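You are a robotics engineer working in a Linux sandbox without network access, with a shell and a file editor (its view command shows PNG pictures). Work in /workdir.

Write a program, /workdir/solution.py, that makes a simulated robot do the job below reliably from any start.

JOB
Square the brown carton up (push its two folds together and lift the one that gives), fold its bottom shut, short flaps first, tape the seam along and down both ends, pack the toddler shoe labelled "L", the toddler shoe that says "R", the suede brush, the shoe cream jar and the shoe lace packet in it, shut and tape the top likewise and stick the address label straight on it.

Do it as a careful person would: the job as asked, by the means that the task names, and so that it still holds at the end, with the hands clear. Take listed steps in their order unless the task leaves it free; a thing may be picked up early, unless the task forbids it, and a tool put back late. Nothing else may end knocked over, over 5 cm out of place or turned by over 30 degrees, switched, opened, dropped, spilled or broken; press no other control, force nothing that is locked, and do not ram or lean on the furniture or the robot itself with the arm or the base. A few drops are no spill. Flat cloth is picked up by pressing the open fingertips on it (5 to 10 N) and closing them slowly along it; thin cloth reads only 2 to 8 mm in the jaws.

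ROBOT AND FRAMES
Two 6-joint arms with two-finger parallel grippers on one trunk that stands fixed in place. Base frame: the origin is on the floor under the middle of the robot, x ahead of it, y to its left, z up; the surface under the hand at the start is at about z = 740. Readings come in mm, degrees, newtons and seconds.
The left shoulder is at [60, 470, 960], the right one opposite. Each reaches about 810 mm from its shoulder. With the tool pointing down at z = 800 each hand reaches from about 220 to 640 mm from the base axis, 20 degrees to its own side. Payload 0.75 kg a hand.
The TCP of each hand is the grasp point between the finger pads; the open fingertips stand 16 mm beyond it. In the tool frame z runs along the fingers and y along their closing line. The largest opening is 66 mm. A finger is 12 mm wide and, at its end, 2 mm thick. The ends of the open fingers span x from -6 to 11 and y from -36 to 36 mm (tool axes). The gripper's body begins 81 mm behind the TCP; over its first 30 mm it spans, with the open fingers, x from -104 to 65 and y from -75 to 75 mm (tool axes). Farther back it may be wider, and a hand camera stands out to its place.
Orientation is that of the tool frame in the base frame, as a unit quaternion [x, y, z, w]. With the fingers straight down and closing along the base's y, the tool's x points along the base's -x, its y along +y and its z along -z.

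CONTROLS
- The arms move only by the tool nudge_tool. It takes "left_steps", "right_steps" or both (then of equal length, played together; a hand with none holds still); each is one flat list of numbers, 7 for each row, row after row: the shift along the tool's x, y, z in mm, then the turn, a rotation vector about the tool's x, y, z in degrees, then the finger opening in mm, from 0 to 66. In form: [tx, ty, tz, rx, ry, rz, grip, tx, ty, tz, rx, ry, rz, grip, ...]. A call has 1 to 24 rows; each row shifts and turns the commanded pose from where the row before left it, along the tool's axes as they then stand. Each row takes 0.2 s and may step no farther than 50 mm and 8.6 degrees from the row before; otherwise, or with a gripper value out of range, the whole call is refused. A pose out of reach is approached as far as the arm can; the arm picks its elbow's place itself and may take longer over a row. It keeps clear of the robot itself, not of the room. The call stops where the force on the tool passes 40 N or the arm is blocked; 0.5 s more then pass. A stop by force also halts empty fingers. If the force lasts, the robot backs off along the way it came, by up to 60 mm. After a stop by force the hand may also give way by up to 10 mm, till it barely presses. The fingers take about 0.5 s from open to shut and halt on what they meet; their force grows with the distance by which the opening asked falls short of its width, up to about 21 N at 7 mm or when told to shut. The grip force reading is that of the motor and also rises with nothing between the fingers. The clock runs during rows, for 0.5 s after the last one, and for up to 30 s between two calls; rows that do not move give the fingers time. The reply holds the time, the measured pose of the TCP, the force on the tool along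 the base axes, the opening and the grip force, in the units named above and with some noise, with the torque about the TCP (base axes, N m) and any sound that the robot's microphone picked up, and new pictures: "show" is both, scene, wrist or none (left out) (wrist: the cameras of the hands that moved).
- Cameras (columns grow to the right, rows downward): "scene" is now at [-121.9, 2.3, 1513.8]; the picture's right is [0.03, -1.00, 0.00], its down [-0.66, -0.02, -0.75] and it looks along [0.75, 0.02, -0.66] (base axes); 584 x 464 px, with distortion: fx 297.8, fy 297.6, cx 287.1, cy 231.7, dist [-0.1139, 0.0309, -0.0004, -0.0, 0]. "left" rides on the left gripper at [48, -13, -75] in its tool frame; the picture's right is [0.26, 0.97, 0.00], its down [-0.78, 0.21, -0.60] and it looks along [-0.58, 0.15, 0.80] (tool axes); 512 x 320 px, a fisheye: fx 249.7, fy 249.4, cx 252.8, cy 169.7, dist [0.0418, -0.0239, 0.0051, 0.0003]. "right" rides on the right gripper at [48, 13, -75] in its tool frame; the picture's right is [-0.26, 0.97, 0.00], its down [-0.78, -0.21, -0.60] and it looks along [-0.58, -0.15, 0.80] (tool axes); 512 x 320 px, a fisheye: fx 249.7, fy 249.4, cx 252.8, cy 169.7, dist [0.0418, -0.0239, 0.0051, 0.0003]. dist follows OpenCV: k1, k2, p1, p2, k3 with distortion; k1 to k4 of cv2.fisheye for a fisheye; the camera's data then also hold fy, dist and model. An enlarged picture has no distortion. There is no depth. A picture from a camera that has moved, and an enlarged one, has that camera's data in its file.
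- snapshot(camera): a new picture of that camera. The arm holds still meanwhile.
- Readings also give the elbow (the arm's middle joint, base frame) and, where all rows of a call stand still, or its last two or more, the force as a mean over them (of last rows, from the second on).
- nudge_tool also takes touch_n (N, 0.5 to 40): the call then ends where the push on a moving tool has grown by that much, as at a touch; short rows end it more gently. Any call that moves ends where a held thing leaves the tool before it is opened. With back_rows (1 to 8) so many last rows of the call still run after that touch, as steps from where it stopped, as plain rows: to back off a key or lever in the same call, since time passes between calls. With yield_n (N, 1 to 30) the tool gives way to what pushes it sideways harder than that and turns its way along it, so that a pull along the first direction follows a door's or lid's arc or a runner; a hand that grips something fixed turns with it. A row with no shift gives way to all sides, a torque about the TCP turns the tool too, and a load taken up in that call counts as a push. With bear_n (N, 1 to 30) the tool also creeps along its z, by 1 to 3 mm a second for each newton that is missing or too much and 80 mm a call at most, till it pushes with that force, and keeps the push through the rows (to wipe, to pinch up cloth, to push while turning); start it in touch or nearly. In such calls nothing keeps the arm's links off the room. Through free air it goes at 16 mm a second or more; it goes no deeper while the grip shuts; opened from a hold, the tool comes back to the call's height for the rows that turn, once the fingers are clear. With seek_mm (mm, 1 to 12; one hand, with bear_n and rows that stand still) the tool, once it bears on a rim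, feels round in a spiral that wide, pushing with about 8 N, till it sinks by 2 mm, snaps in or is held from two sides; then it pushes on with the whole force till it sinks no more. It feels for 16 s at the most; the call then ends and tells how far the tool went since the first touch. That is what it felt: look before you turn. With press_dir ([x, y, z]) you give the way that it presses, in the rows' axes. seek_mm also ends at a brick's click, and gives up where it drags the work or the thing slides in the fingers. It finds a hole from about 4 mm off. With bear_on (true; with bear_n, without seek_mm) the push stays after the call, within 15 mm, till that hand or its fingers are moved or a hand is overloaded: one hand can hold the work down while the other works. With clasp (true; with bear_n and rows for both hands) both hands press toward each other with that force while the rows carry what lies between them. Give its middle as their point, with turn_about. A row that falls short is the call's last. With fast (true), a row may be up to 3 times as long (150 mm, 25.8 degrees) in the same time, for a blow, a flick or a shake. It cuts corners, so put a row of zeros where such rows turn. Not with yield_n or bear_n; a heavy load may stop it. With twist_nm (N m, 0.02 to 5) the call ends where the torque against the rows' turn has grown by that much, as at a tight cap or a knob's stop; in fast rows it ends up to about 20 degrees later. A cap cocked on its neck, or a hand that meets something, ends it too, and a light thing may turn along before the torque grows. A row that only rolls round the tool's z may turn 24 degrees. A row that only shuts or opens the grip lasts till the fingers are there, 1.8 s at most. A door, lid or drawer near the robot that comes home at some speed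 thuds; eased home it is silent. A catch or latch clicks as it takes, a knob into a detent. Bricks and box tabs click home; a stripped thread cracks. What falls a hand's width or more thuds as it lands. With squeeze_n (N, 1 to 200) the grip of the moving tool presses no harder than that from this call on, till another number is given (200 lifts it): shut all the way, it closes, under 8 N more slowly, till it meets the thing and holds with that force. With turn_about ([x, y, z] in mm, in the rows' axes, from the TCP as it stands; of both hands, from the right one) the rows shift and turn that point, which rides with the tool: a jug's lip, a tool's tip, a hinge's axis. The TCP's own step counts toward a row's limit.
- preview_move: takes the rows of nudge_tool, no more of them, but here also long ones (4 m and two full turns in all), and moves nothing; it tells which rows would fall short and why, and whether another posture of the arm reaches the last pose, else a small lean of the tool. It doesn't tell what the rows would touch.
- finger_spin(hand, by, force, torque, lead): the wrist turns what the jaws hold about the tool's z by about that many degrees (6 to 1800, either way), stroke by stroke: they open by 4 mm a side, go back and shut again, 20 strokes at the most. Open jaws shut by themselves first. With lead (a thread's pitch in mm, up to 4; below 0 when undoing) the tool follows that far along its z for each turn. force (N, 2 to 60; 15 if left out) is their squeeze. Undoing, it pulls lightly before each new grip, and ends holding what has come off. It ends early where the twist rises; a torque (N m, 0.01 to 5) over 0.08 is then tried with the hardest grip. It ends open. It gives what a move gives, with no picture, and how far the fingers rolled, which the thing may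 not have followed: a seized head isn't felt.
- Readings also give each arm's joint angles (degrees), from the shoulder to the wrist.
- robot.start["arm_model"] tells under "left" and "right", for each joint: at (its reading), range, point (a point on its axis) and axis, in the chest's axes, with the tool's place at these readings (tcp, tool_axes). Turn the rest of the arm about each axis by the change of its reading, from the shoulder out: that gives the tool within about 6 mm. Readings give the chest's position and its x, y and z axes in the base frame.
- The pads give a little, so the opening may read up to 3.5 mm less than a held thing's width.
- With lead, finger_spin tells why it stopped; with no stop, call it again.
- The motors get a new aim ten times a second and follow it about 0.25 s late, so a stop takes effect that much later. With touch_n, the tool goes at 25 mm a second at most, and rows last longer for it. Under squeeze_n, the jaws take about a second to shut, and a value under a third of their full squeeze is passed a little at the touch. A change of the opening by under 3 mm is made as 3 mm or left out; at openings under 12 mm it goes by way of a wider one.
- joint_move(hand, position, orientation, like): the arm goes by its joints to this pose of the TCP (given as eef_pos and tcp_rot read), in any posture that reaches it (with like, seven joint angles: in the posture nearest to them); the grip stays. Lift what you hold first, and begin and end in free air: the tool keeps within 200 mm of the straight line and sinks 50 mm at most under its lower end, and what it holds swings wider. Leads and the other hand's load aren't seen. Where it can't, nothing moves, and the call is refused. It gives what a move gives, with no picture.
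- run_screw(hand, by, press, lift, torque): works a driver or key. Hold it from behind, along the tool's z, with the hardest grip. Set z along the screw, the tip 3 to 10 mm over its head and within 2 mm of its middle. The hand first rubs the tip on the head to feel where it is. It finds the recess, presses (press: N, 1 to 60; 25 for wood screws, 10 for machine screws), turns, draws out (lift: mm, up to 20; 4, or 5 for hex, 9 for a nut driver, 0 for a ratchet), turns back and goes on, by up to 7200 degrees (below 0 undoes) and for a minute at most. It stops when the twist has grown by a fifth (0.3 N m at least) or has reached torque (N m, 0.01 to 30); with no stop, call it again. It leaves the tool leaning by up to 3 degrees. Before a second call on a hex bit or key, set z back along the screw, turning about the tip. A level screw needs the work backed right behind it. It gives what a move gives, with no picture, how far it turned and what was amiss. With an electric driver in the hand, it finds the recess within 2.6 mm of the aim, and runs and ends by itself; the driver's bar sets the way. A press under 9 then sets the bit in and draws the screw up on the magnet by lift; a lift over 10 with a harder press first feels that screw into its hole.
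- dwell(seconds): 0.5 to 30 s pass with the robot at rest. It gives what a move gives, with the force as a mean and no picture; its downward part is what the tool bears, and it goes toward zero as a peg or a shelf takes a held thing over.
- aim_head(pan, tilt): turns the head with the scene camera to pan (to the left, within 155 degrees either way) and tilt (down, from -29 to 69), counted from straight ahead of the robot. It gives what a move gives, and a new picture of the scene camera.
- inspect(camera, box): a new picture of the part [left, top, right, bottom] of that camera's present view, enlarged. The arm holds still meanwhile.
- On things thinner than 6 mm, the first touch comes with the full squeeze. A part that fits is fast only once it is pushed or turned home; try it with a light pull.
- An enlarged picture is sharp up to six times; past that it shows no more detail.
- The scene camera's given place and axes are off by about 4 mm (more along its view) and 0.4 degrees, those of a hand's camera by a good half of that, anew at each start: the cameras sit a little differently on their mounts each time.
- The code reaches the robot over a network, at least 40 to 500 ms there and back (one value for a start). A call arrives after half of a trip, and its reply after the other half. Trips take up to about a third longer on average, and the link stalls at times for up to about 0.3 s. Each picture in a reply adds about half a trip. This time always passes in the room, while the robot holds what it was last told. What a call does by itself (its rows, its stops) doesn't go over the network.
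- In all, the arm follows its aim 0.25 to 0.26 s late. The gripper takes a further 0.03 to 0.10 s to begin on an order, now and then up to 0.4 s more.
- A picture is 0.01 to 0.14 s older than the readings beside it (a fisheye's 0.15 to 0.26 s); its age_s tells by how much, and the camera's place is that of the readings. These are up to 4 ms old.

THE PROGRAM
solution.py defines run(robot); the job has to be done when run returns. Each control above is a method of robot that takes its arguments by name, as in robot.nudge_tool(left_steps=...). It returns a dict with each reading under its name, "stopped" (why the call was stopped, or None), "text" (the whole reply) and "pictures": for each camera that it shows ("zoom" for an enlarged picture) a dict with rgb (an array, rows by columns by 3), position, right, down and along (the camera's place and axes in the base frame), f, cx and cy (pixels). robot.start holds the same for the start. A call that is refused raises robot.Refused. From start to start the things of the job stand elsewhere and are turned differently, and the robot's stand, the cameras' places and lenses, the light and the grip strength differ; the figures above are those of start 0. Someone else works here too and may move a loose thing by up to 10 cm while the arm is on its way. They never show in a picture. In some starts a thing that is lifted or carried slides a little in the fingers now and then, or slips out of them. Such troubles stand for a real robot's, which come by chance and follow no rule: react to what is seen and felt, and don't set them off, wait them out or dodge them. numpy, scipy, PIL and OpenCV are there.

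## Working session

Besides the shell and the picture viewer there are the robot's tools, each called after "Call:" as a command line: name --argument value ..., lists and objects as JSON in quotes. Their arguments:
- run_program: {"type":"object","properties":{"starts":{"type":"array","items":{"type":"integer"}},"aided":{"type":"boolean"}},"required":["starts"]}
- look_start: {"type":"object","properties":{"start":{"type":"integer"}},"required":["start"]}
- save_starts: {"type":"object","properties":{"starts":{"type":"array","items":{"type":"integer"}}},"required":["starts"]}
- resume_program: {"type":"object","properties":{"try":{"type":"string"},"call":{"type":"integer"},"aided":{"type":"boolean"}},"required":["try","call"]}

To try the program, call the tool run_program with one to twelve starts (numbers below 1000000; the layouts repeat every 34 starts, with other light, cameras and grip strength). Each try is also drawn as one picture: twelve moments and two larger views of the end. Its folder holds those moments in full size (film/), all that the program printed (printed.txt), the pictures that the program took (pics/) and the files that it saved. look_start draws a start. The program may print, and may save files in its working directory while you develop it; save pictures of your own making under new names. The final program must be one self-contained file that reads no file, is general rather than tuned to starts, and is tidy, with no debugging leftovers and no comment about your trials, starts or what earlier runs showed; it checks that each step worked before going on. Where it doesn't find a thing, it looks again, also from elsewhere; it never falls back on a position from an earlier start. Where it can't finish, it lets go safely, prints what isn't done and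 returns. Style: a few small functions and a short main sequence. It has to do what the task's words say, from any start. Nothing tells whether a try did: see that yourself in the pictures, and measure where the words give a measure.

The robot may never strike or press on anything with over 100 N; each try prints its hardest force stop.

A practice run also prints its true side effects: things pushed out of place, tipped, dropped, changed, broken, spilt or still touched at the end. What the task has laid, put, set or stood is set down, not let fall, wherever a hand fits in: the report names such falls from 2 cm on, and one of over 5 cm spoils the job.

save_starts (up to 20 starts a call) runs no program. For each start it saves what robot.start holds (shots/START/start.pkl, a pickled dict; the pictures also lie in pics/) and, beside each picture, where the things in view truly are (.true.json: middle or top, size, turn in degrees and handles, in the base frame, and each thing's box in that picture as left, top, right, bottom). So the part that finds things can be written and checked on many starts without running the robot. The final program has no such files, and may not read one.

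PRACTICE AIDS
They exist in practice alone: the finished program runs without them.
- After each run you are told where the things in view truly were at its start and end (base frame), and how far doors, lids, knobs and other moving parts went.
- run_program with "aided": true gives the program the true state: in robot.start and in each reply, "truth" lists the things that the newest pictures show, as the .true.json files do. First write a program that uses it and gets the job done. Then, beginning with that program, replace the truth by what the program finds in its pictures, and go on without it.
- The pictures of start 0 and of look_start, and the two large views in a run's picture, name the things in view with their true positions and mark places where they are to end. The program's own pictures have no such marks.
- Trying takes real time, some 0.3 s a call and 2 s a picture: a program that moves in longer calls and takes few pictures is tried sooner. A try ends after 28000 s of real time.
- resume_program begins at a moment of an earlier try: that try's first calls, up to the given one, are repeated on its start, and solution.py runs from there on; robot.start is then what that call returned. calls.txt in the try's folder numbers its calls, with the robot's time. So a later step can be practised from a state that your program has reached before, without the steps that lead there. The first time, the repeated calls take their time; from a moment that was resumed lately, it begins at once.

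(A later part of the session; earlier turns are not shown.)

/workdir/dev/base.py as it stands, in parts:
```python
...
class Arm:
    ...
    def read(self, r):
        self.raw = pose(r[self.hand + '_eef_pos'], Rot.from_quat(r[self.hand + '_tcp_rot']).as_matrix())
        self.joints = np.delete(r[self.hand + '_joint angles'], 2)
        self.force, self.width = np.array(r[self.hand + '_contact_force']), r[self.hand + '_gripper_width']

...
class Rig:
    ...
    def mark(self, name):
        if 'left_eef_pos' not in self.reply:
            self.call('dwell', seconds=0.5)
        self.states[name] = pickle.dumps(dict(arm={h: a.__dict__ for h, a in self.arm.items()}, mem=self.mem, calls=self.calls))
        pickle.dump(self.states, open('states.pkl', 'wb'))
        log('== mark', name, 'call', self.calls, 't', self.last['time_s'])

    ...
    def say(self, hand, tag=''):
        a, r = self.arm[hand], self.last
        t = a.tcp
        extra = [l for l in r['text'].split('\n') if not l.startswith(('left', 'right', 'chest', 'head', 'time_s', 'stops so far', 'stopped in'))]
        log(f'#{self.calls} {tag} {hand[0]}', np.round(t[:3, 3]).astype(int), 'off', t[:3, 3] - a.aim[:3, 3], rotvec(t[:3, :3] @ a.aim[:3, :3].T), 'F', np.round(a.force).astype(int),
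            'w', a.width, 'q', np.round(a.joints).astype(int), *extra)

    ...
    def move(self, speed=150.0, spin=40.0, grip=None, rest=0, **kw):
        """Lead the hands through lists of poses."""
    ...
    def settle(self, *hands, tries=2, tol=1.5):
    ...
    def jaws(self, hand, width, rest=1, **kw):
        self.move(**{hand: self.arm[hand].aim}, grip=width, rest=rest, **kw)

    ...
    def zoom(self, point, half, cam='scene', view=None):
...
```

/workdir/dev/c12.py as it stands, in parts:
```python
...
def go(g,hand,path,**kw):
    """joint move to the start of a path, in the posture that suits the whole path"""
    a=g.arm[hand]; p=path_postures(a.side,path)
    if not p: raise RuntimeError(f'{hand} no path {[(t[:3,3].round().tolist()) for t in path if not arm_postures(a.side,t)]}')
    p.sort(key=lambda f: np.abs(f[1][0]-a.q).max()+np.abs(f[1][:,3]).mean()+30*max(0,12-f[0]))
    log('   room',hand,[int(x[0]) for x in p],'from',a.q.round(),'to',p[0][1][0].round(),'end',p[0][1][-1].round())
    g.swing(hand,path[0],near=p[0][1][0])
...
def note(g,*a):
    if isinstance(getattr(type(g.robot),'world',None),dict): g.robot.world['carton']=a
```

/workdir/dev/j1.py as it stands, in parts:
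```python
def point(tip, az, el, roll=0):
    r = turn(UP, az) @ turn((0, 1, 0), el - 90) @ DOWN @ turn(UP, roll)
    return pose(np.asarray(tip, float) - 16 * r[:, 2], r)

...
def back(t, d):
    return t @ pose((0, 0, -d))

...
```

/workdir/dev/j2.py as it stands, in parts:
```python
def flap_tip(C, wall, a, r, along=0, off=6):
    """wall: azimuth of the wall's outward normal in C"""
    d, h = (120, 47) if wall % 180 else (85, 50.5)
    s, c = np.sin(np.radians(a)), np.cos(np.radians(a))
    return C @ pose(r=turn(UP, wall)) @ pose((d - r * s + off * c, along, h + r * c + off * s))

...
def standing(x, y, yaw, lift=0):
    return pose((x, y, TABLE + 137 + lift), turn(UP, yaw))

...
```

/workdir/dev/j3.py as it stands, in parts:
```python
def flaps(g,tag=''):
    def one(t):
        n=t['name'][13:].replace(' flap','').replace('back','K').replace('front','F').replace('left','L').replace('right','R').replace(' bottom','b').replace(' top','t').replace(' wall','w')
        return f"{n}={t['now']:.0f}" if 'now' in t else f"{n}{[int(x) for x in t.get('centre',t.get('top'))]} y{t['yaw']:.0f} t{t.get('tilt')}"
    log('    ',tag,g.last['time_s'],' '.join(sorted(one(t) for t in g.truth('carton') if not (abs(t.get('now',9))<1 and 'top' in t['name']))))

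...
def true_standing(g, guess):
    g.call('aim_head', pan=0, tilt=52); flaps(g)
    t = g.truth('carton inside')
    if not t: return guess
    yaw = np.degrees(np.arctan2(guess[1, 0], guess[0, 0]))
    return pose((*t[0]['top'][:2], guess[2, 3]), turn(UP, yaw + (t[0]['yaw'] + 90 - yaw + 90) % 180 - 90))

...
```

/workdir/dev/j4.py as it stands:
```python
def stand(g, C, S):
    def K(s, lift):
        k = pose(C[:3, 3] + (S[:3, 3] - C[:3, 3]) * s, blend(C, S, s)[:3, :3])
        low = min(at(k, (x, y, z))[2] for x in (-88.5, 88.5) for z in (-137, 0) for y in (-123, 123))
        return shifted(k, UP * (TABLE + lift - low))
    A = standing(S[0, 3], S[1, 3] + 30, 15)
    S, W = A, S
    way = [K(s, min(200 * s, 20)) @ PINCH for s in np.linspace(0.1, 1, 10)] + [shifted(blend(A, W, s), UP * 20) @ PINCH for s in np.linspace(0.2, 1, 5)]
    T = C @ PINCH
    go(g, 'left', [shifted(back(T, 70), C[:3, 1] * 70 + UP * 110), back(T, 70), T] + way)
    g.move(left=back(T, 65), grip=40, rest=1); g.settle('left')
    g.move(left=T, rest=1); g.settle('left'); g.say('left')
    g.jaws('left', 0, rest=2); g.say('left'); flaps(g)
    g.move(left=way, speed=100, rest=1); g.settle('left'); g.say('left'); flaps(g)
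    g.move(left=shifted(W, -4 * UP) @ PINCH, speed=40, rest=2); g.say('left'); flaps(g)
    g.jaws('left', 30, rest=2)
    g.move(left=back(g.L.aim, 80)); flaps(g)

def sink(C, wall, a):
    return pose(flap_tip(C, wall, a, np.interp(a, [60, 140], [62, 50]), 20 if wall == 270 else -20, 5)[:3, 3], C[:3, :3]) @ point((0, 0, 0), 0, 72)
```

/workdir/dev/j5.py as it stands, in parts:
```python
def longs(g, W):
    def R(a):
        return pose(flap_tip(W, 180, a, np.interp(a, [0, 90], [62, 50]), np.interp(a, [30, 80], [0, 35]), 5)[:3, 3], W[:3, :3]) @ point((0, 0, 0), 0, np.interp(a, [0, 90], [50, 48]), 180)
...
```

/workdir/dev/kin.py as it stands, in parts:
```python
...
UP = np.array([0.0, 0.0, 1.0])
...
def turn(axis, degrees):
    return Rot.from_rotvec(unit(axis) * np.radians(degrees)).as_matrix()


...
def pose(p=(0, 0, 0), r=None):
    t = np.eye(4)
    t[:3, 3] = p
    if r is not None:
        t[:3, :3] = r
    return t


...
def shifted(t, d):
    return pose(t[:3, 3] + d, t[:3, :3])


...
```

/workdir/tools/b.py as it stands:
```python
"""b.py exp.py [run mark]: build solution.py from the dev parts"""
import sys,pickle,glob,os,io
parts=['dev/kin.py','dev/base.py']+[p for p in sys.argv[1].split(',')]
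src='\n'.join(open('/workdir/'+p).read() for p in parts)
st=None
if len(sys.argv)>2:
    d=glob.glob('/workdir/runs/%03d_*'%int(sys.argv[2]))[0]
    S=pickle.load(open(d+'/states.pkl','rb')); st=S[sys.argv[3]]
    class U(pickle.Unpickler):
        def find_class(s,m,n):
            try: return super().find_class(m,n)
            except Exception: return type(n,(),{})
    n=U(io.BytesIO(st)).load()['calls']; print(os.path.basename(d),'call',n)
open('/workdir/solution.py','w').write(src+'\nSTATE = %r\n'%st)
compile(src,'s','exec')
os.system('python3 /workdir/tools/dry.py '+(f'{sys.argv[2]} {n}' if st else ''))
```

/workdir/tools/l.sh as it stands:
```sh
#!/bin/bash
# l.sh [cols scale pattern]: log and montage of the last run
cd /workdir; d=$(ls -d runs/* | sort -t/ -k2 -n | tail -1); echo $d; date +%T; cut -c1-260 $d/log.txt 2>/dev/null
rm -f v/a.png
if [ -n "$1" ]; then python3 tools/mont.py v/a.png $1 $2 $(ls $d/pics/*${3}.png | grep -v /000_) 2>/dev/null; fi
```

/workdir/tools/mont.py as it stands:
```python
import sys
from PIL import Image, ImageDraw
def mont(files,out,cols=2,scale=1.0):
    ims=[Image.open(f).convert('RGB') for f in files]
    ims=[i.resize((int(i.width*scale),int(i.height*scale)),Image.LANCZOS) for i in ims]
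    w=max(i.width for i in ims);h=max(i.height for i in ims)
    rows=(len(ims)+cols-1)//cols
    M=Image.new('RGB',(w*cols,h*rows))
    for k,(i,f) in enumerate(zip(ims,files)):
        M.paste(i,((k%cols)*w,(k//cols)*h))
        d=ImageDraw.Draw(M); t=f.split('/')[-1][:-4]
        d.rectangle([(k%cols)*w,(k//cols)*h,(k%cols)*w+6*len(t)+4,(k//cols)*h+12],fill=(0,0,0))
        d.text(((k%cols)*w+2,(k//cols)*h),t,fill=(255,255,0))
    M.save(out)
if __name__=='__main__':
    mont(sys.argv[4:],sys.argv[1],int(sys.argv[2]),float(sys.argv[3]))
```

```bash
cd /workdir; tools/l.sh 3 0.8 | grep -v room
```

```text
runs/035_start12
22:49:29
      124.5 Fb=-2 Kb=-2 Kw=95 Lb=49 Lw=85 Rb=50 Rw=85 [331, -74, 876] y-28 t90 inside[372, 2, 921] y-28 tNone
#71  r [443 -17 918] off [-1.4  2.7  4.3] [ 0.3 -0.3  0.2] F [2 3 7] w 0.0 q [ 47  39  59   7  64 -17]
     270 135.0 Fb=-1 Kb=-1 Kt=1 Kw=92 Lb=49 Rb=113 Rw=88 [336, -72, 876] y-30 t90 inside[379, 3, 921] y-30 tNone
     free 137.8 Fb=-1 Kb=-1 Kw=92 Lb=49 Lw=88 Rb=90 Rw=88 [333, -74, 876] y-30 t90 inside[377, 1, 921] y-30 tNone
#76  r [316  50 921] off [2.7 0.2 7.8] [ 0.6 -0.3 -0. ] F [ 3  0 10] w 0.0 q [63 35 66  2 61  1]
     90 146.7 Fb=-1 Kb=-1 Kt=2 Kw=92 Lb=117 Lw=88 Rb=59 [329, -71, 876] y-32 t90 inside[374, 3, 921] y-32 tNone
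     free 149.6 Fb=-1 Kb=-1 Kw=92 Lb=94 Lw=88 Rb=59 Rw=88 [329, -70, 876] y-31 t90 inside[374, 4, 921] y-31 tNone
== mark sunk call 78 t 150.7
      151.9 Fb=-1 Kb=-1 Kw=92 Lb=94 Lw=88 Rb=59 Rw=88 [329, -70, 876] y-31 t90 inside[374, 4, 921] y-31 tNone
#85  l [ 411   70 1010] off [34.1 29.   5. ] [ 2.1 -3.6  2.2] F [11 17 16] w 66.0 q [  48   14   88    5   44 -160]
#85  r [333 -65 986] off [-5.6 -8.6 -6.3] [-1.5  1.4 -0. ] F [-18 -28   2] w 0.0 q [ 54   5 107   9  31 170]
      164.1 Fb=7 Kb=2 Kw=91 Lb=81 Lw=89 Rb=59 Rw=89 [348, -61, 877] y-32 t90 inside[395, 13, 921] y-32 tNone
#86 STOP stopped in row 8 (left hand): the arm was blocked (hand on something outside); the command l [ 422   88 1011] off [80.9 56.3 37.3] [-2.3  1.5  5.3] F [-5  7 -2] w 66.0 q [  46    9   97    6   32 -157]
#86 STOP stopped in row 8 (left hand): the arm was blocked (hand on something outside); the command r [357 -61 961] off [-19.5  -8.6   2.9] [-2.8  1.8  0.2] F [4 2 0] w 0.0 q [ 51  10 105  13  28 164]
#86  l [ 422   88 1011] off [0. 0. 0.] [0. 0. 0.] F [-5  7 -2] w 66.0 q [  46    9   97    6   32 -157]
#86  r [357 -61 961] off [0. 0. 0.] [0. 0. 0.] F [4 2 0] w 0.0 q [ 51  10 105  13  28 164]
      166.4 Fb=4 Ft=-1 Kb=4 Kw=91 Lb=62 Lw=89 Rb=59 Rw=89 [379, -53, 877] y-26 t90 inside[417, 25, 921] y-26 tNone
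#87 STOP stopped in row 11 (left hand): the arm was blocked (hand on something outside); the comman l [421  93 993] off [90.5 64.8 51.2] [-9.9  6.5  7.3] F [-3  4 -1] w 66.0 q [  50    9  101  -14   27 -139]
#87 STOP stopped in row 11 (left hand): the arm was blocked (hand on something outside); the comman r [374 -63 955] off [-7.  -9.7 17.7] [-1.8  0.9  0. ] F [ 1 -1  0] w 0.0 q [ 49  12 105  16  25 159]
#87  l [421  93 993] off [0. 0. 0.] [0. 0. 0.] F [-3  4 -1] w 66.0 q [  50    9  101  -14   27 -139]
#87  r [374 -63 955] off [0. 0. 0.] [0. 0. 0.] F [ 1 -1  0] w 0.0 q [ 49  12 105  16  25 159]
      169.5 Fb=3 Ft=-1 Kb=3 Kw=91 Lb=61 Lw=89 Rb=59 Rw=89 [385, -48, 876] y-24 t90 inside[420, 31, 921] y-24 tNone
#88 STOP stopped in row 15 (left hand): the arm was blocked (hand on something outside); the comman l [414  88 972] off [83.2 58.  48.6] [-3.8 -1.9  8.2] F [-1  2  2] w 65.8 q [  56   12  102  -42   30 -117]
#88  l [414  88 972] off [0. 0. 0.] [0. 0. 0.] F [-1  2  2] w 65.8 q [  56   12  102  -42   30 -117]
      173.3 Fb=2 Ft=2 Kb=4 Kw=90 Lb=61 Lw=90 Rb=59 Rw=90 [389, -53, 876] y-22 t90 inside[421, 27, 921] y-22 tNone
#89  l [414  88 972] off [ 0.2 -0.1  0.2] [-0.3  0.1  0. ] F [0 1 1] w 65.8 q [  56   12  102  -42   30 -117]
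      175.2 Fb=2 Kb=3 Kw=91 Lb=61 Lw=89 Rb=59 Rw=89 [389, -54, 876] y-21 t90 inside[420, 27, 921] y-21 tNone
== mark end call 91 t 176.9
```

```bash
cd /workdir; sed -i '/^def main/,$d' dev/j5.py; cat > dev/x3.py <<'E'
def main(g):
    W = true_standing(g, standing(370, 0, 62)); note(g, W)
    for wall in (270, 90):
        arc = [sink(W, wall, a) for a in range(45, 129, 9)]
        g.move(right=[back(arc[0], 30), arc[0]], grip=0); g.settle('right')
        g.move(right=arc, speed=50, rest=1, show='scene'); g.say('right'); flaps(g, wall)
        for k in range(3):
            g.move(right=g.R.aim, rest=16, show='scene'); g.say('right'); flaps(g, wall)
        g.move(right=[back(sink(W, wall, 100), 30), back(sink(W, wall, 60), 60)], speed=80, rest=1, show='scene'); flaps(g, 'free')
    g.move(right=back(g.R.aim, 30))
    g.mark('sunk')
    W = true_standing(g, W); note(g, W)
    longs(g, W)
    g.zoom(W[:3, 3] + UP * 50, 200)
E
python3 tools/b.py dev/c12.py,dev/j1.py,dev/j2.py,dev/j3.py,dev/j4.py,dev/j5.py,dev/x3.py 35 sunk
```

```text
dry ok
room right [2, 0] from [63. 30. 49.  1. 85.  4.] to [ 54. -11. 109.   5.  42. 173.] end [ 50.  14. 105.  18.  19. 156.] room left [11, -43] from [ 34. -20. 110.   2.  78. -26.] to [  50.    8.   85.    0.   60. -159.] end [  66.   16.  102.  -39.   34. -117.]
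035_start12 call 78
```

Call:
resume_program --try "035_start12" --call 78 --aided true

```text
start 12: the program crashed; ended at 201 s after 19 calls; force stops 0; side effects: none; picture: runs/036_start12/film.png
truly, at the start (base frame, mm): brown carton middle [441.0, 100.0, 742.0], turned -90.0 degrees; toddler shoe middle [371.0, 385.0, 762.0], turned 0.0 degrees; brown carton inside top [396.0, 100.0, 828.0], turned -90.0 degrees; toddler shoe middle [669.0, 396.0, 762.0], turned -71.0 degrees; suede brush middle [504.0, 267.0, 754.0], turned -34.0 degrees; shoe cream jar middle [558.0, 453.0, 759.0], turned -73.0 degrees; shoe lace packet middle [606.0, 263.0, 751.0], turned -88.0 degrees; address label middle [511.0, -450.0, 815.0], turned -90.0 degrees; brown carton back bottom flap middle [347.0, -70.0, 752.0], turned to 0.0 degrees (shut 90.0, open 0.0); brown carton back wall middle [441.0, -70.0, 752.0], turned to 178.0 degrees (shut 90.0, open 0.0); brown carton front bottom flap middle [347.0, 100.0, 742.0], turned to 0.0 degrees (shut 90.0, open 0.0); brown carton back top flap middle [535.0, -70.0, 752.0], turned to 0.0 degrees (shut 90.0, open 0.0); brown carton left bottom flap middle [351.0, 135.0, 749.0], turned to 0.0 degrees (shut 90.0, open 0.0); brown carton left wall middle [441.0, 135.0, 749.0], turned to 2.0 degrees (shut 90.0, open 0.0); red tape gun middle [455.0, -298.0, 769.0], turned 5.0 degrees; brown carton front top flap middle [535.0, 100.0, 742.0], turned to 0.0 degrees (shut 90.0, open 0.0)
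truly, at the end (base frame, mm): brown carton middle [321.0, -70.0, 876.0], turned -33.0 degrees; toddler shoe middle [371.0, 385.0, 762.0], turned 0.0 degrees; brown carton inside top [369.0, 3.0, 921.0], turned -33.0 degrees; toddler shoe middle [669.0, 396.0, 762.0], turned -71.0 degrees; suede brush middle [504.0, 268.0, 754.0], turned -34.0 degrees; shoe cream jar middle [558.0, 453.0, 759.0], turned -73.0 degrees; shoe lace packet middle [610.0, 263.0, 751.0], turned -82.0 degrees; address label middle [511.0, -450.0, 815.0], turned -90.0 degrees; brown carton front bottom flap middle [321.0, -71.0, 970.0], turned to -1.2 degrees (shut 90.0, open 0.0); brown carton left bottom flap middle [304.0, 43.0, 918.0], turned to 96.4 degrees (shut 90.0, open 0.0); brown carton back bottom flap middle [422.0, 73.0, 970.0], turned to -1.2 degrees (shut 90.0, open 0.0); brown carton left wall middle [269.0, 68.0, 876.0], turned to 87.7 degrees (shut 90.0, open 0.0); brown carton right bottom flap middle [440.0, -42.0, 937.0], turned to 71.3 degrees (shut 90.0, open 0.0); brown carton back wall middle [421.0, 72.0, 876.0], turned to 92.3 degrees (shut 90.0, open 0.0); brown carton right wall middle [474.0, -65.0, 876.0], turned to 87.7 degrees (shut 90.0, open 0.0); brown carton left top flap middle [269.0, 68.0, 787.0], turned to 0.0 degrees (shut 90.0, open 0.0)
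truly, parts that move: brown carton back bottom flap turns from 90 (shut) to 0 (open) degrees: 0 at the start, -2.3 to 0 on the way, -1.2 at the end; brown carton back wall turns from 90 (shut) to 0 (open) degrees: 178 at the start, 92.3 to 178 on the way, 92.3 at the end; brown carton front bottom flap turns from 90 (shut) to 0 (open) degrees: 0 at the start, -2.1 to 0 on the way, -1.2 at the end; brown carton back top flap turns from 90 (shut) to 0 (open) degrees: 0 at the start, 0 to 2 on the way, -0 at the end; brown carton left bottom flap turns from 90 (shut) to 0 (open) degrees: 0 at the start, 0 to 122.3 on the way, 96.4 at the end; brown carton left wall turns from 90 (shut) to 0 (open) degrees: 2 at the start, 2 to 87.7 on the way, 87.7 at the end; brown carton front top flap turns from 90 (shut) to 0 (open) degrees: 0 at the start, 0 to 0.7 on the way, 0.7 at the end; brown carton right bottom flap turns from 90 (shut) to 0 (open) degrees: 50.3 at the start, 50.3 to 119.1 on the way, 71.3 at the end
Traceback (most recent call last):
  File "solution.py", line 373, in run
    main(g)
    ~~~~^^^
  File "solution.py", line 574, in main
    longs(g, W)
    ~~~~~^^^^^^
  File "solution.py", line 552, in longs
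    go(g, 'right', [shifted(back(r[0], 40), UP * 40)] + r)
    ~~^^^^^^^^^^^^^^^^^^^^^^^^^^^^^^^^^^^^^^^^^^^^^^^^^^^^
  File "solution.py", line 397, in go
    g.swing(hand,path[0],near=p[0][1][0])
    ~~~~~~~^^^^^^^^^^^^^^^^^^^^^^^^^^^^^^
  File "solution.py", line 343, in swing
    a.sent = a.lead(t)
             ~~~~~~^^^
  File "solution.py", line 226, in lead
    raise RuntimeError(f'{self.hand} out of reach {t[:3,3]} {q}')
RuntimeError: right out of reach [ 292.7 -114.4 1069.6] [ 55.3 -11.5 109.7   3.2  42.6 177.6]
```

```bash
cd /workdir; tools/l.sh 1 1 zoom | grep -v room
```

```text
runs/036_start12
22:54:01
      151.9 Fb=-1 Kb=-1 Kw=92 Lb=94 Lw=88 Rb=59 Rw=88 [329, -70, 876] y-31 t90 inside[374, 4, 921] y-31 tNone
#83  r [443 -18 919] off [-2.6  3.4  6.1] [ 0.3 -0.1  0.1] F [-1  3  8] w 0.0 q [ 47  39  60   6  64 -13]
     270 159.5 Fb=-1 Kb=-1 Kt=1 Kw=92 Lb=61 Rb=114 Rw=88 [330, -69, 876] y-32 t90 inside[375, 4, 921] y-32 tNone
#84  r [444 -19 916] off [-1.7  2.3  2.9] [ 0.1 -0.1 -0. ] F [-2  1  5] w 0.0 q [ 47  39  60   6  64 -13]
     270 163.8 Fb=-1 Kb=-1 Kt=1 Kw=92 Lb=61 Rb=117 Rw=88 [329, -70, 876] y-32 t90 inside[375, 4, 921] y-32 tNone
#85  r [445 -20 914] off [-1.3  2.   1.8] [-0.   0.  -0.1] F [-1  1  5] w 0.0 q [ 47  39  60   6  64 -13]
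     270 168.1 Fb=-1 Kb=-1 Kt=1 Kw=93 Lb=61 Rb=118 Rw=87 [329, -70, 876] y-32 t90 inside[375, 4, 921] y-32 tNone
#86  r [445 -20 914] off [-0.9  1.6  1. ] [-0.   0.  -0.1] F [-1  0  4] w 0.0 q [ 47  39  60   6  64 -13]
     270 172.4 Fb=-1 Kb=-1 Kt=1 Kw=93 Lb=61 Rb=119 Rw=87 [329, -70, 876] y-32 t90 inside[375, 4, 921] y-32 tNone
     free 175.3 Fb=-1 Kb=-1 Kw=93 Lb=61 Lw=87 Rb=118 Rw=87 [329, -71, 876] y-32 t90 inside[374, 3, 921] y-32 tNone
#91  r [323  54 916] off [ 5.1 -1.6  3.5] [ 0.5 -0.3 -0.1] F [3 1 7] w 0.0 q [63 37 64  1 62  4]
     90 182.8 Fb=-1 Kb=-1 Kw=93 Lb=118 Lw=87 Rb=71 [322, -69, 876] y-33 t90 inside[370, 4, 921] y-33 tNone
#92  r [322  54 915] off [ 4.3 -1.4  1.9] [ 0.4 -0.3 -0.1] F [1 1 6] w 0.0 q [63 37 64  1 61  4]
     90 187.1 Fb=-1 Kb=-1 Kw=93 Lb=120 Lw=87 Rb=71 [322, -69, 876] y-33 t90 inside[369, 3, 921] y-33 tNone
#93  r [321  54 913] off [ 3.9 -1.1  0.9] [ 0.3 -0.2 -0. ] F [0 0 6] w 0.0 q [63 37 64  0 61  4]
     90 191.4 Fb=-1 Kb=-1 Kw=93 Lb=122 Lw=87 Rb=71 [322, -69, 876] y-33 t90 inside[369, 3, 921] y-33 tNone
#94  r [321  55 913] off [ 3.6 -1.   0.2] [ 0.1 -0.2 -0. ] F [ 0 -1  6] w 0.0 q [63 37 64  0 61  4]
     90 195.7 Fb=-1 Kb=-1 Kw=93 Lb=122 Lw=87 Rb=71 [322, -69, 876] y-33 t90 inside[369, 3, 921] y-33 tNone
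     free 198.6 Fb=-1 Kb=-1 Kw=92 Lb=96 Lw=88 Rb=71 Rw=88 [321, -70, 876] y-33 t90 inside[369, 3, 921] y-33 tNone
== mark sunk call 96 t 199.8
      201.0 Fb=-1 Kb=-1 Kw=92 Lb=96 Lw=88 Rb=71 Rw=88 [321, -70, 876] y-33 t90 inside[369, 3, 921] y-33 tNone
== mark end call 97 t 201.0ls: cannot access 'runs/036_start12/pics/*zoom.png': No such file or directory
```

```bash
cd /workdir
cat > dev/j5.py <<'E'
def wedge(W, s, h, lean=0, t=-5):
    return W @ pose((t, s, 47 + h), turn((1, 0, 0), -lean)) @ point((0, 0, 0), 180, 84)

def longs(g, W):
    def R(a):
        return pose(flap_tip(W, 180, a, np.interp(a, [0, 55, 90], [62, 55, 50]), np.interp(a, [55, 90], [25, 45]), 5)[:3, 3], W[:3, :3]) @ point((0, 0, 0), 0, np.interp(a, [55, 90], [12, 42]))
    def L(a):
        tip = pose(flap_tip(W, 0, a, np.interp(a, [0, 90], [60, 52]), np.interp(a, [30, 80], [10, 40]), 3)[:3, 3], W[:3, :3])
        return tip @ pose(r=turn((0, 1, 0), np.interp(a, [0, 40, 65, 95], [10, 20, 15, 0]))) @ point((-35, 0, 0), -90, np.interp(a, [30, 90], [64, 50]), 180)
    r, l = [R(a) for a in range(-15, 100, 8)], [L(a) for a in range(-12, 100, 8)]
    way = [wedge(W, 90, 150, 30), wedge(W, 10, 60, 14), wedge(W, 0, 15)]
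    go(g, 'right', [back(r[0], 40)] + r)
    go(g, 'left', way + [wedge(W, 0, -35)])
    g.move(left=way, grip=66); g.settle('left')
    for h in (0, -20, -40):
        g.move(left=wedge(W, 0, h), speed=30, rest=1, show='scene'); g.say('left'); flaps(g, h)
    g.mark('wedged')
    g.zoom(W[:3, 3] + UP * 50, 130)
    g.move(right=r[0], grip=0); g.settle('right')
    for k in (5, 10):
        g.move(right=r[k - 4:k + 1], speed=45, rest=1, show='scene'); g.say('left'); g.say('right'); flaps(g)
    g.jaws('left', 20, rest=2, show='scene'); flaps(g)
    g.move(left=way[::-1], show='scene'); flaps(g)
    g.move(right=r[11:] + [shifted(R(90), -UP * 20)], speed=45, rest=1, show='scene'); g.say('right'); flaps(g)
    g.mark('one')
    W = true_standing(g, W); note(g, W)
    l = [L(a) for a in range(-12, 100, 8)]
    go(g, 'left', [back(l[0], 60)] + l)
    g.move(left=l[0], grip=66); g.settle('left')
    for k in (5, 10):
        g.move(left=l[k - 4:k + 1], speed=45, rest=1, show='scene'); g.say('left'); flaps(g)
    g.move(left=l[11:] + [shifted(W @ point((0, 40, 54), -90, 50, 180), -UP * 20)], speed=40, rest=1, show='scene'); g.say('left'); flaps(g)
    g.move(right=back(shifted(g.R.aim, UP * 40), 60), rest=1, show='scene'); g.say('left'); flaps(g)
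E
cat > dev/x3.py <<'E'
def main(g):
    W = true_standing(g, standing(370, 0, 58)); note(g, W)
    longs(g, W)
    g.zoom(W[:3, 3] + UP * 50, 200)
E
python3 tools/b.py dev/c12.py,dev/j1.py,dev/j2.py,dev/j3.py,dev/j4.py,dev/j5.py,dev/x3.py 36 sunk
```

```text
SWEEP right [ 314. -152. 1002.] {'up-x': (-2, 'finger', np.float64(0.6))}
HANDS [367.  -8. 896.] [ 336. -119.  985.] [(18, 'finger', 'd405')]
HANDS [367.  -8. 896.] [ 336. -121.  987.] [(18, 'finger', 'd405')]
HANDS [367.  -8. 896.] [359. -86. 983.] [(0, 'finger', 'd405')]
HANDS [367.  -8. 896.] [379. -67. 972.] [(-3, 'finger', 'd405'), (15, 'rail', 'd405')]
HANDS [367.  -8. 896.] [379. -67. 972.] [(-3, 'finger', 'd405'), (15, 'rail', 'd405')]
JUMP right [ 49.1   9.4 118.2 -34.6  -9.   31.9] [ 48.8  10.4 115.9 -63.4  -5.5  60.6]
JUMP right [ 48.8  10.4 115.9 -63.4  -5.5  60.6] [  48.6   11.7  113.6 -111.5   -5.4  108.4]
JUMP right [  48.6   11.7  113.6 -111.5   -5.4  108.4] [  48.5   12.3  111.2 -141.4   -9.1  138.2]
dry ok
room right [-21, -21] from [63. 30. 49.  1. 85.  4.] to [ 50.  -9. 148. -12. -37.   8.] end [  50.   13.  111. -146.  -10.  142.] room left [25, -10] from [ 34. -20. 110.   2.  78. -26.] to [ 66.   3.  86. -12.  62. -56.] end [ 55.  45.  50.   6.  83. -69.] room left [13, -43] from [ 68.   3.  86. -15.  60. -53.] to [  50.    8.   85.    2.   60. -162.] end [  66.   15.  103.  -39.   33. -119.]
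036_start12 call 96
```

```bash
cd /workdir; python3 - <<'E'
s=open('/workdir/dev/j5.py').read()
s=s.replace("t=-5):","t=-15):").replace("180, 84)","180, 75)").replace("point((0, 0, 0), 0, np.interp(a, [55, 90], [12, 42]))","point((0, 0, 0), 28, np.interp(a, [55, 90], [20, 42]))")
s=s.replace("(0, -20, -40)","(0, -18, -34)").replace("[back(r[0], 40)] + r","[shifted(back(r[0], 110), UP * 30)] + r").replace("r[k - 4:k + 1], speed=45, rest=1, show='scene'); g.say('left'); g.say('right')","r[k - 4:k], speed=45, rest=1, show='scene'); g.say('left'); g.say('right')").replace("right=r[11:]","right=r[10:]")
open('/workdir/dev/j5.py','w').write(s)
E
python3 tools/b.py dev/c12.py,dev/j1.py,dev/j2.py,dev/j3.py,dev/j4.py,dev/j5.py,dev/x3.py 36 sunk
```

```text
SWEEP right [ 327. -219. 1073.] {'up-x': (26, 'finger', np.float64(0.4))}
HANDS [363. -13. 901.] [359. -89. 998.] [(16, 'finger', 'd405')]
dry ok
room right [40, 40] from [63. 30. 49.  1. 85.  4.] to [  15.  -14.  131.   80.   64. -112.] end [ 40.  18. 103.  60.  38. -88.] room left [27, -19] from [ 34. -20. 110.   2.  78. -26.] to [ 63.   1.  89.  -1.  56. -64.] end [ 53.  43.  55.  14.  77. -73.] room left [13, -43] from [ 65.   1.  90.  -4.  53. -61.] to [  50.    8.   85.    2.   60. -162.] end [  66.   15.  103.  -39.   33. -119.]
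036_start12 call 96
```

Call:
resume_program --try "036_start12" --call 96 --aided true

```text
start 12: the program ran to its end; ended at 250 s after 29 calls; force stops 1, the hardest at 40 N; side effects: pc carton back bottom is still touched; picture: runs/037_start12/film.png
truly, at the start (base frame, mm): brown carton middle [441.0, 100.0, 742.0], turned -90.0 degrees; toddler shoe middle [371.0, 385.0, 762.0], turned 0.0 degrees; brown carton inside top [396.0, 100.0, 828.0], turned -90.0 degrees; toddler shoe middle [669.0, 396.0, 762.0], turned -71.0 degrees; suede brush middle [504.0, 267.0, 754.0], turned -34.0 degrees; shoe cream jar middle [558.0, 453.0, 759.0], turned -73.0 degrees; shoe lace packet middle [606.0, 263.0, 751.0], turned -88.0 degrees; address label middle [511.0, -450.0, 815.0], turned -90.0 degrees; brown carton back bottom flap middle [347.0, -70.0, 752.0], turned to 0.0 degrees (shut 90.0, open 0.0); brown carton back wall middle [441.0, -70.0, 752.0], turned to 178.0 degrees (shut 90.0, open 0.0); brown carton front bottom flap middle [347.0, 100.0, 742.0], turned to 0.0 degrees (shut 90.0, open 0.0); brown carton back top flap middle [535.0, -70.0, 752.0], turned to 0.0 degrees (shut 90.0, open 0.0); brown carton left bottom flap middle [351.0, 135.0, 749.0], turned to 0.0 degrees (shut 90.0, open 0.0); brown carton left wall middle [441.0, 135.0, 749.0], turned to 2.0 degrees (shut 90.0, open 0.0); red tape gun middle [455.0, -298.0, 769.0], turned 5.0 degrees; brown carton front top flap middle [535.0, 100.0, 742.0], turned to 0.0 degrees (shut 90.0, open 0.0)
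truly, at the end (base frame, mm): brown carton middle [388.0, -64.0, 876.0], turned -11.0 degrees; toddler shoe middle [371.0, 385.0, 762.0], turned 0.0 degrees; brown carton inside top [403.0, 21.0, 921.0], turned -11.0 degrees; toddler shoe middle [669.0, 396.0, 762.0], turned -71.0 degrees; suede brush middle [504.0, 268.0, 754.0], turned -34.0 degrees; shoe cream jar middle [558.0, 453.0, 759.0], turned -73.0 degrees; shoe lace packet middle [610.0, 263.0, 751.0], turned -82.0 degrees; address label middle [511.0, -450.0, 815.0], turned -90.0 degrees; brown carton back bottom flap middle [420.0, 102.0, 970.0], turned to 5.9 degrees (shut 90.0, open 0.0); brown carton front bottom flap middle [388.0, -63.0, 970.0], turned to 1.3 degrees (shut 90.0, open 0.0); brown carton left bottom flap middle [325.0, 36.0, 935.0], turned to 73.5 degrees (shut 90.0, open 0.0); brown carton back wall middle [421.0, 107.0, 876.0], turned to 90.6 degrees (shut 90.0, open 0.0); brown carton right bottom flap middle [484.0, 7.0, 937.0], turned to 71.7 degrees (shut 90.0, open 0.0); brown carton left wall middle [284.0, 44.0, 876.0], turned to 89.4 degrees (shut 90.0, open 0.0); brown carton right wall middle [524.0, -1.0, 876.0], turned to 89.4 degrees (shut 90.0, open 0.0); brown carton back top flap middle [421.0, 109.0, 783.0], turned to -2.7 degrees (shut 90.0, open 0.0)
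truly, parts that move: brown carton back bottom flap turns from 90 (shut) to 0 (open) degrees: 0 at the start, -1.3 to 8.2 on the way, 5.9 at the end; brown carton back wall turns from 90 (shut) to 0 (open) degrees: 178 at the start, 89.9 to 178 on the way, 90.6 at the end; brown carton front bottom flap turns from 90 (shut) to 0 (open) degrees: 0 at the start, -1.3 to 5.9 on the way, 1.3 at the end; brown carton back top flap turns from 90 (shut) to 0 (open) degrees: 0 at the start, -3.2 to 1.4 on the way, -2.7 at the end; brown carton left bottom flap turns from 90 (shut) to 0 (open) degrees: 0 at the start, 0 to 122.3 on the way, 73.5 at the end; brown carton left wall turns from 90 (shut) to 0 (open) degrees: 2 at the start, 2 to 90.1 on the way, 89.4 at the end; brown carton front top flap turns from 90 (shut) to 0 (open) degrees: 0 at the start, 0 to 5.3 on the way, 5.3 at the end; brown carton right bottom flap turns from 90 (shut) to 0 (open) degrees: 59 at the start, 59 to 119.1 on the way, 71.7 at the end
```

```bash
cd /workdir; tools/l.sh 2 1 zoom | grep -v room
```

```text
runs/037_start12
22:59:03
      201.0 Fb=-1 Kb=-1 Kw=92 Lb=96 Lw=88 Rb=71 Rw=88 [321, -70, 876] y-33 t90 inside[369, 3, 921] y-33 tNone
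#103  l [363  -5 929] off [ -0.3   1.  -10.2] [ 0.7  0.5 -0. ] F [ 6 -8  4] w 65.3 q [ 54  42  52  12  79 -70]
     0 212.1 Fb=-1 Ft=1 Kb=-1 Kw=92 Lb=98 Lw=88 Rb=83 Rw=88 [326, -73, 876] y-33 t90 inside[374, -1, 921] y-33 tNone
#104  l [363  -5 914] off [-0.2  0.9 -7. ] [0.3 0.3 0.1] F [-6  8 -2] w 65.5 q [ 54  42  55  12  76 -70]
     -18 213.8 Fb=-1 Ft=1 Kb=-1 Kw=92 Lb=109 Lw=88 Rb=90 Rw=88 [329, -75, 876] y-33 t90 inside[376, -2, 921] y-33 tNone
#105  l [362  -5 902] off [-1.1  1.5 -3.8] [0.2 0.4 0.5] F [ 4 -4  5] w 65.5 q [ 54  42  57  12  74 -71]
     -34 215.4 Fb=-1 Ft=1 Kb=-1 Kw=92 Lb=118 Lw=88 Rb=95 Rw=88 [330, -76, 876] y-33 t90 inside[377, -3, 921] y-33 tNone
== mark wedged call 105 t 215.4
#110  l [364  -3 901] off [ 0.5  3.2 -5. ] [0.3 0.2 0.5] F [ 2 -1  4] w 65.0 q [ 54  42  57  12  73 -71]
#110  r [349 -88 993] off [-0.3 -1.4  1. ] [ 0.1 -0.1  0. ] F [-8 -8  0] w 0.0 q [  34    8  120  101   48 -126]
      222.0 Fb=6 Kb=-1 Kw=92 Lb=120 Lw=88 Rb=95 Rw=88 [339, -71, 877] y-31 t90 inside[384, 4, 922] y-31 tNone
#111  l [364  -2 900] off [ 0.9  3.7 -5.3] [0.4 0.2 0.4] F [2 0 4] w 65.3 q [ 54  42  57  12  73 -71]
#111  r [368 -64 965] off [ 0.7 -2.6 -2.2] [-0.5 -0.  -0. ] F [-6 -8  2] w 0.0 q [  36   16  115  102   45 -127]
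      224.1 Fb=4 Kb=-1 Kw=92 Lb=120 Lw=88 Rb=95 Rw=88 [366, -47, 876] y-21 t90 inside[397, 34, 921] y-21 tNone
      226.2 Fb=2 Kb=-1 Kw=92 Lb=105 Lw=88 Rb=95 Rw=88 [368, -47, 876] y-21 t90 inside[398, 35, 921] y-21 tNone
      229.1 Fb=2 Kb=-1 Kw=92 Lb=88 Lw=88 Rb=72 Rw=88 [365, -44, 876] y-21 t90 inside[396, 37, 921] y-21 tNone
#114  r [385 -66 916] off [-1.8 -3.5 -7.1] [-0.8  0.6  0.2] F [2 1 3] w 0.0 q [ 38  20 104  65  38 -93]
      231.6 Fb=1 Kw=92 Lb=88 Lw=88 Rb=71 Rw=88 [368, -41, 876] y-20 t90 inside[398, 40, 921] y-20 tNone
== mark one call 114 t 231.6
      232.9 Fb=1 Kw=92 Lb=88 Lw=88 Rb=71 Rw=88 [368, -41, 876] y-20 t90 inside[398, 40, 921] y-20 tNone
#120  l [ 402   86 1008] off [ 9.7 10.9  4.4] [ 1.1 -1.6  0.6] F [ 2  9 12] w 66.0 q [  50   11   92   -4   44 -144]
      241.2 Fb=1 Ft=1 Kb=8 Kw=90 Lb=74 Lw=90 Rb=72 Rw=90 [380, -52, 876] y-19 t90 inside[408, 30, 921] y-19 tNone
#121  l [393  84 992] off [33.1 25.  20.2] [ 0.4 -3.5  2. ] F [11 19 20] w 66.0 q [  56    9  101  -27   32 -122]
      244.1 Fb=1 Ft=3 Kb=8 Kw=90 Lb=74 Lw=90 Rb=72 Rw=90 [378, -56, 876] y-18 t90 inside[405, 27, 921] y-18 tNone
#122 STOP stopped in row 8 (left hand): the force on the tool passed its limit at 40 N (the readings l [379  81 969] off [28.6 23.9 45.7] [-1.9 -1.8  3. ] F [-2  2  6] w 66.0 q [  63   12  102  -47   39 -105]
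#122  l [379  81 969] off [0. 0. 0.] [0. 0. 0.] F [-2  2  6] w 66.0 q [  63   12  102  -47   39 -105]
      246.4 Fb=1 Ft=5 Kb=8 Kw=90 Lb=74 Lw=90 Rb=72 Rw=90 [388, -62, 876] y-11 t90 inside[404, 23, 921] y-11 tNone
#123  l [380  82 969] off [0.4 0.4 0.3] [-0.2  0.2  0.3] F [-1  2  3] w 66.0 q [  63   12  102  -47   39 -105]
      248.3 Fb=1 Kb=7 Kt=-3 Kw=90 Lb=74 Lw=90 Rb=72 Rw=90 [388, -63, 876] y-11 t90 inside[404, 23, 921] y-11 tNone
== mark end call 125 t 250.2
```

View /workdir/v/a.png

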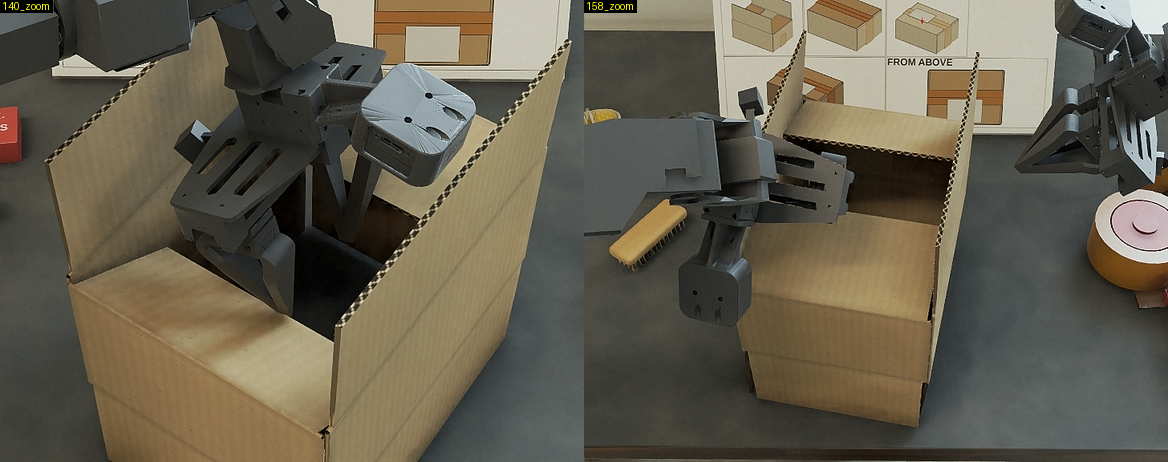

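```bash
cd /workdir
cat > dev/j6.py <<'E'
def edge_fold(W, a, press):
    tip = flap_tip(W, 180, a, 86.4, 82, 2)[:3, 3] + UP * (8 - press)
    return pose(tip, W[:3, :3]) @ point((0, 0, 0), 25, np.interp(a, [15, 55, 95], [10, 24, 40])) @ pose((0, 0, 20))

def Lfold(W, a):
    tip = pose(flap_tip(W, 0, a, np.interp(a, [0, 90], [60, 52]), np.interp(a, [30, 80], [10, 40]), 3)[:3, 3], W[:3, :3])
    return tip @ pose(r=turn((0, 1, 0), np.interp(a, [0, 40, 65, 95], [10, 20, 15, 0]))) @ point((-35, 0, 0), -90, np.interp(a, [30, 90], [64, 50]), 180)

def main(g):
    W = true_standing(g, standing(370, 0, 58)); note(g, W)
    way = [wedge(W, 90, 150, 30), wedge(W, 10, 60, 14), wedge(W, 0, 15)]
    E = lambda a, p=14: edge_fold(W, a, p)
    g.move(right=E(0, -15), grip=0); g.settle('right')
    g.move(right=E(0), speed=20, rest=1, show='scene'); g.say('right'); flaps(g)
    for A in ((5, 10, 15), (22, 30), (38, 45)):
        g.move(right=[E(a) for a in A], speed=35, rest=1, show='scene'); g.say('right'); flaps(g)
    g.zoom(W[:3, 3] + UP * 50, 130)
    g.jaws('left', 20, rest=2)
    g.move(left=way[::-1], show='scene'); flaps(g)
    g.move(right=[E(a) for a in range(55, 96, 10)], speed=45, rest=10, show='scene'); g.say('right'); flaps(g)
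    g.move(right=[E(70, -10), E(50, -30)], rest=2, show='scene'); flaps(g)
    g.mark('one')
    W = true_standing(g, W); note(g, W)
    R = lambda a, dz=0: pose(flap_tip(W, 180, a, 52, 40, 5)[:3, 3] + UP * dz, W[:3, :3]) @ point((0, 0, 0), 25, 45)
    g.move(right=R(40, 15)); g.settle('right')
    g.move(right=[R(a) for a in range(40, 91, 10)] + [R(90, -22)], speed=45, rest=1, show='scene'); g.say('right'); flaps(g)
    W = true_standing(g, W); note(g, W)
    l = [Lfold(W, a) for a in range(-12, 100, 8)]
    go(g, 'left', [back(l[0], 60)] + l)
    g.move(left=l[0], grip=66); g.settle('left')
    for k in (5, 10):
        g.move(left=l[k - 4:k + 1], speed=45, rest=1, show='scene'); g.say('left'); flaps(g)
    g.move(left=l[11:] + [shifted(W @ point((0, 40, 54), -90, 50, 180), -UP * 20)], speed=40, rest=1, show='scene'); g.say('left'); flaps(g)
    g.move(right=back(shifted(g.R.aim, UP * 40), 60), rest=1, show='scene'); g.say('left'); flaps(g)
    g.zoom(W[:3, 3] + UP * 50, 200)
E
python3 tools/b.py dev/c12.py,dev/j1.py,dev/j2.py,dev/j3.py,dev/j4.py,dev/j5.py,dev/j6.py 37 wedged
```

```text
HANDS [362. -13. 900.] [440. -68. 978.] [(17, 'finger', 'rail')]
HANDS [362. -13. 900.] [440. -68. 978.] [(17, 'finger', 'rail')]
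dry ok
room left [13, -42] from [ 64.   3.  88.  -4.  54. -62.] to [  49.   10.   82.    2.   60. -162.] end [  66.   16.  100.  -37.   33. -120.]
037_start12 call 105
```

Call:
resume_program --try "037_start12" --call 105 --aided true

```text
start 12: the program ran to its end; ended at 271 s after 29 calls; force stops 1, the hardest at 41 N; side effects: pc carton back bottom is still touched; picture: runs/038_start12/film.png
truly, at the start (base frame, mm): brown carton middle [441.0, 100.0, 742.0], turned -90.0 degrees; toddler shoe middle [371.0, 385.0, 762.0], turned 0.0 degrees; brown carton inside top [396.0, 100.0, 828.0], turned -90.0 degrees; toddler shoe middle [669.0, 396.0, 762.0], turned -71.0 degrees; suede brush middle [504.0, 267.0, 754.0], turned -34.0 degrees; shoe cream jar middle [558.0, 453.0, 759.0], turned -73.0 degrees; shoe lace packet middle [606.0, 263.0, 751.0], turned -88.0 degrees; address label middle [511.0, -450.0, 815.0], turned -90.0 degrees; brown carton back bottom flap middle [347.0, -70.0, 752.0], turned to 0.0 degrees (shut 90.0, open 0.0); brown carton back wall middle [441.0, -70.0, 752.0], turned to 178.0 degrees (shut 90.0, open 0.0); brown carton front bottom flap middle [347.0, 100.0, 742.0], turned to 0.0 degrees (shut 90.0, open 0.0); brown carton back top flap middle [535.0, -70.0, 752.0], turned to 0.0 degrees (shut 90.0, open 0.0); brown carton left bottom flap middle [351.0, 135.0, 749.0], turned to 0.0 degrees (shut 90.0, open 0.0); brown carton left wall middle [441.0, 135.0, 749.0], turned to 2.0 degrees (shut 90.0, open 0.0); red tape gun middle [455.0, -298.0, 769.0], turned 5.0 degrees; brown carton front top flap middle [535.0, 100.0, 742.0], turned to 0.0 degrees (shut 90.0, open 0.0)
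truly, at the end (base frame, mm): brown carton middle [310.0, -115.0, 872.0], turned -32.0 degrees; toddler shoe middle [371.0, 385.0, 762.0], turned 0.0 degrees; toddler shoe middle [669.0, 396.0, 762.0], turned -71.0 degrees; suede brush middle [504.0, 268.0, 754.0], turned -34.0 degrees; shoe cream jar middle [558.0, 453.0, 759.0], turned -73.0 degrees; shoe lace packet middle [610.0, 263.0, 751.0], turned -82.0 degrees; address label middle [511.0, -450.0, 815.0], turned -90.0 degrees; brown carton back bottom flap middle [399.0, 22.0, 969.0], turned to 11.3 degrees (shut 90.0, open 0.0); brown carton left bottom flap middle [289.0, -3.0, 922.0], turned to 88.7 degrees (shut 90.0, open 0.0); brown carton front bottom flap middle [327.0, -87.0, 950.0], turned to 52.2 degrees (shut 90.0, open 0.0); brown carton back wall middle [405.0, 31.0, 877.0], turned to 91.7 degrees (shut 90.0, open 0.0); brown carton right bottom flap middle [425.0, -83.0, 924.0], turned to 86.2 degrees (shut 90.0, open 0.0); brown carton left wall middle [254.0, 22.0, 874.0], turned to 88.3 degrees (shut 90.0, open 0.0); brown carton right wall middle [462.0, -106.0, 875.0], turned to 88.3 degrees (shut 90.0, open 0.0); brown carton back top flap middle [407.0, 34.0, 783.0], turned to -1.9 degrees (shut 90.0, open 0.0); brown carton left top flap middle [255.0, 24.0, 784.0], turned to 0.0 degrees (shut 90.0, open 0.0)
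truly, parts that move: brown carton back bottom flap turns from 90 (shut) to 0 (open) degrees: 0 at the start, -1.2 to 13.7 on the way, 11.3 at the end; brown carton back wall turns from 90 (shut) to 0 (open) degrees: 178 at the start, 91.5 to 178 on the way, 91.7 at the end; brown carton front bottom flap turns from 90 (shut) to 0 (open) degrees: 0 at the start, -1.2 to 90.3 on the way, 52.2 at the end; brown carton back top flap turns from 90 (shut) to 0 (open) degrees: 0 at the start, -2.8 to 4.8 on the way, -1.9 at the end; brown carton left bottom flap turns from 90 (shut) to 0 (open) degrees: 0 at the start, 0 to 119.8 on the way, 88.7 at the end; brown carton left wall turns from 90 (shut) to 0 (open) degrees: 2 at the start, 2 to 88.5 on the way, 88.3 at the end; brown carton front top flap turns from 90 (shut) to 0 (open) degrees: 0 at the start, -0.2 to 11.2 on the way, 11.2 at the end; brown carton right bottom flap turns from 90 (shut) to 0 (open) degrees: 71.3 at the start, 71.3 to 95.2 on the way, 86.2 at the end
```

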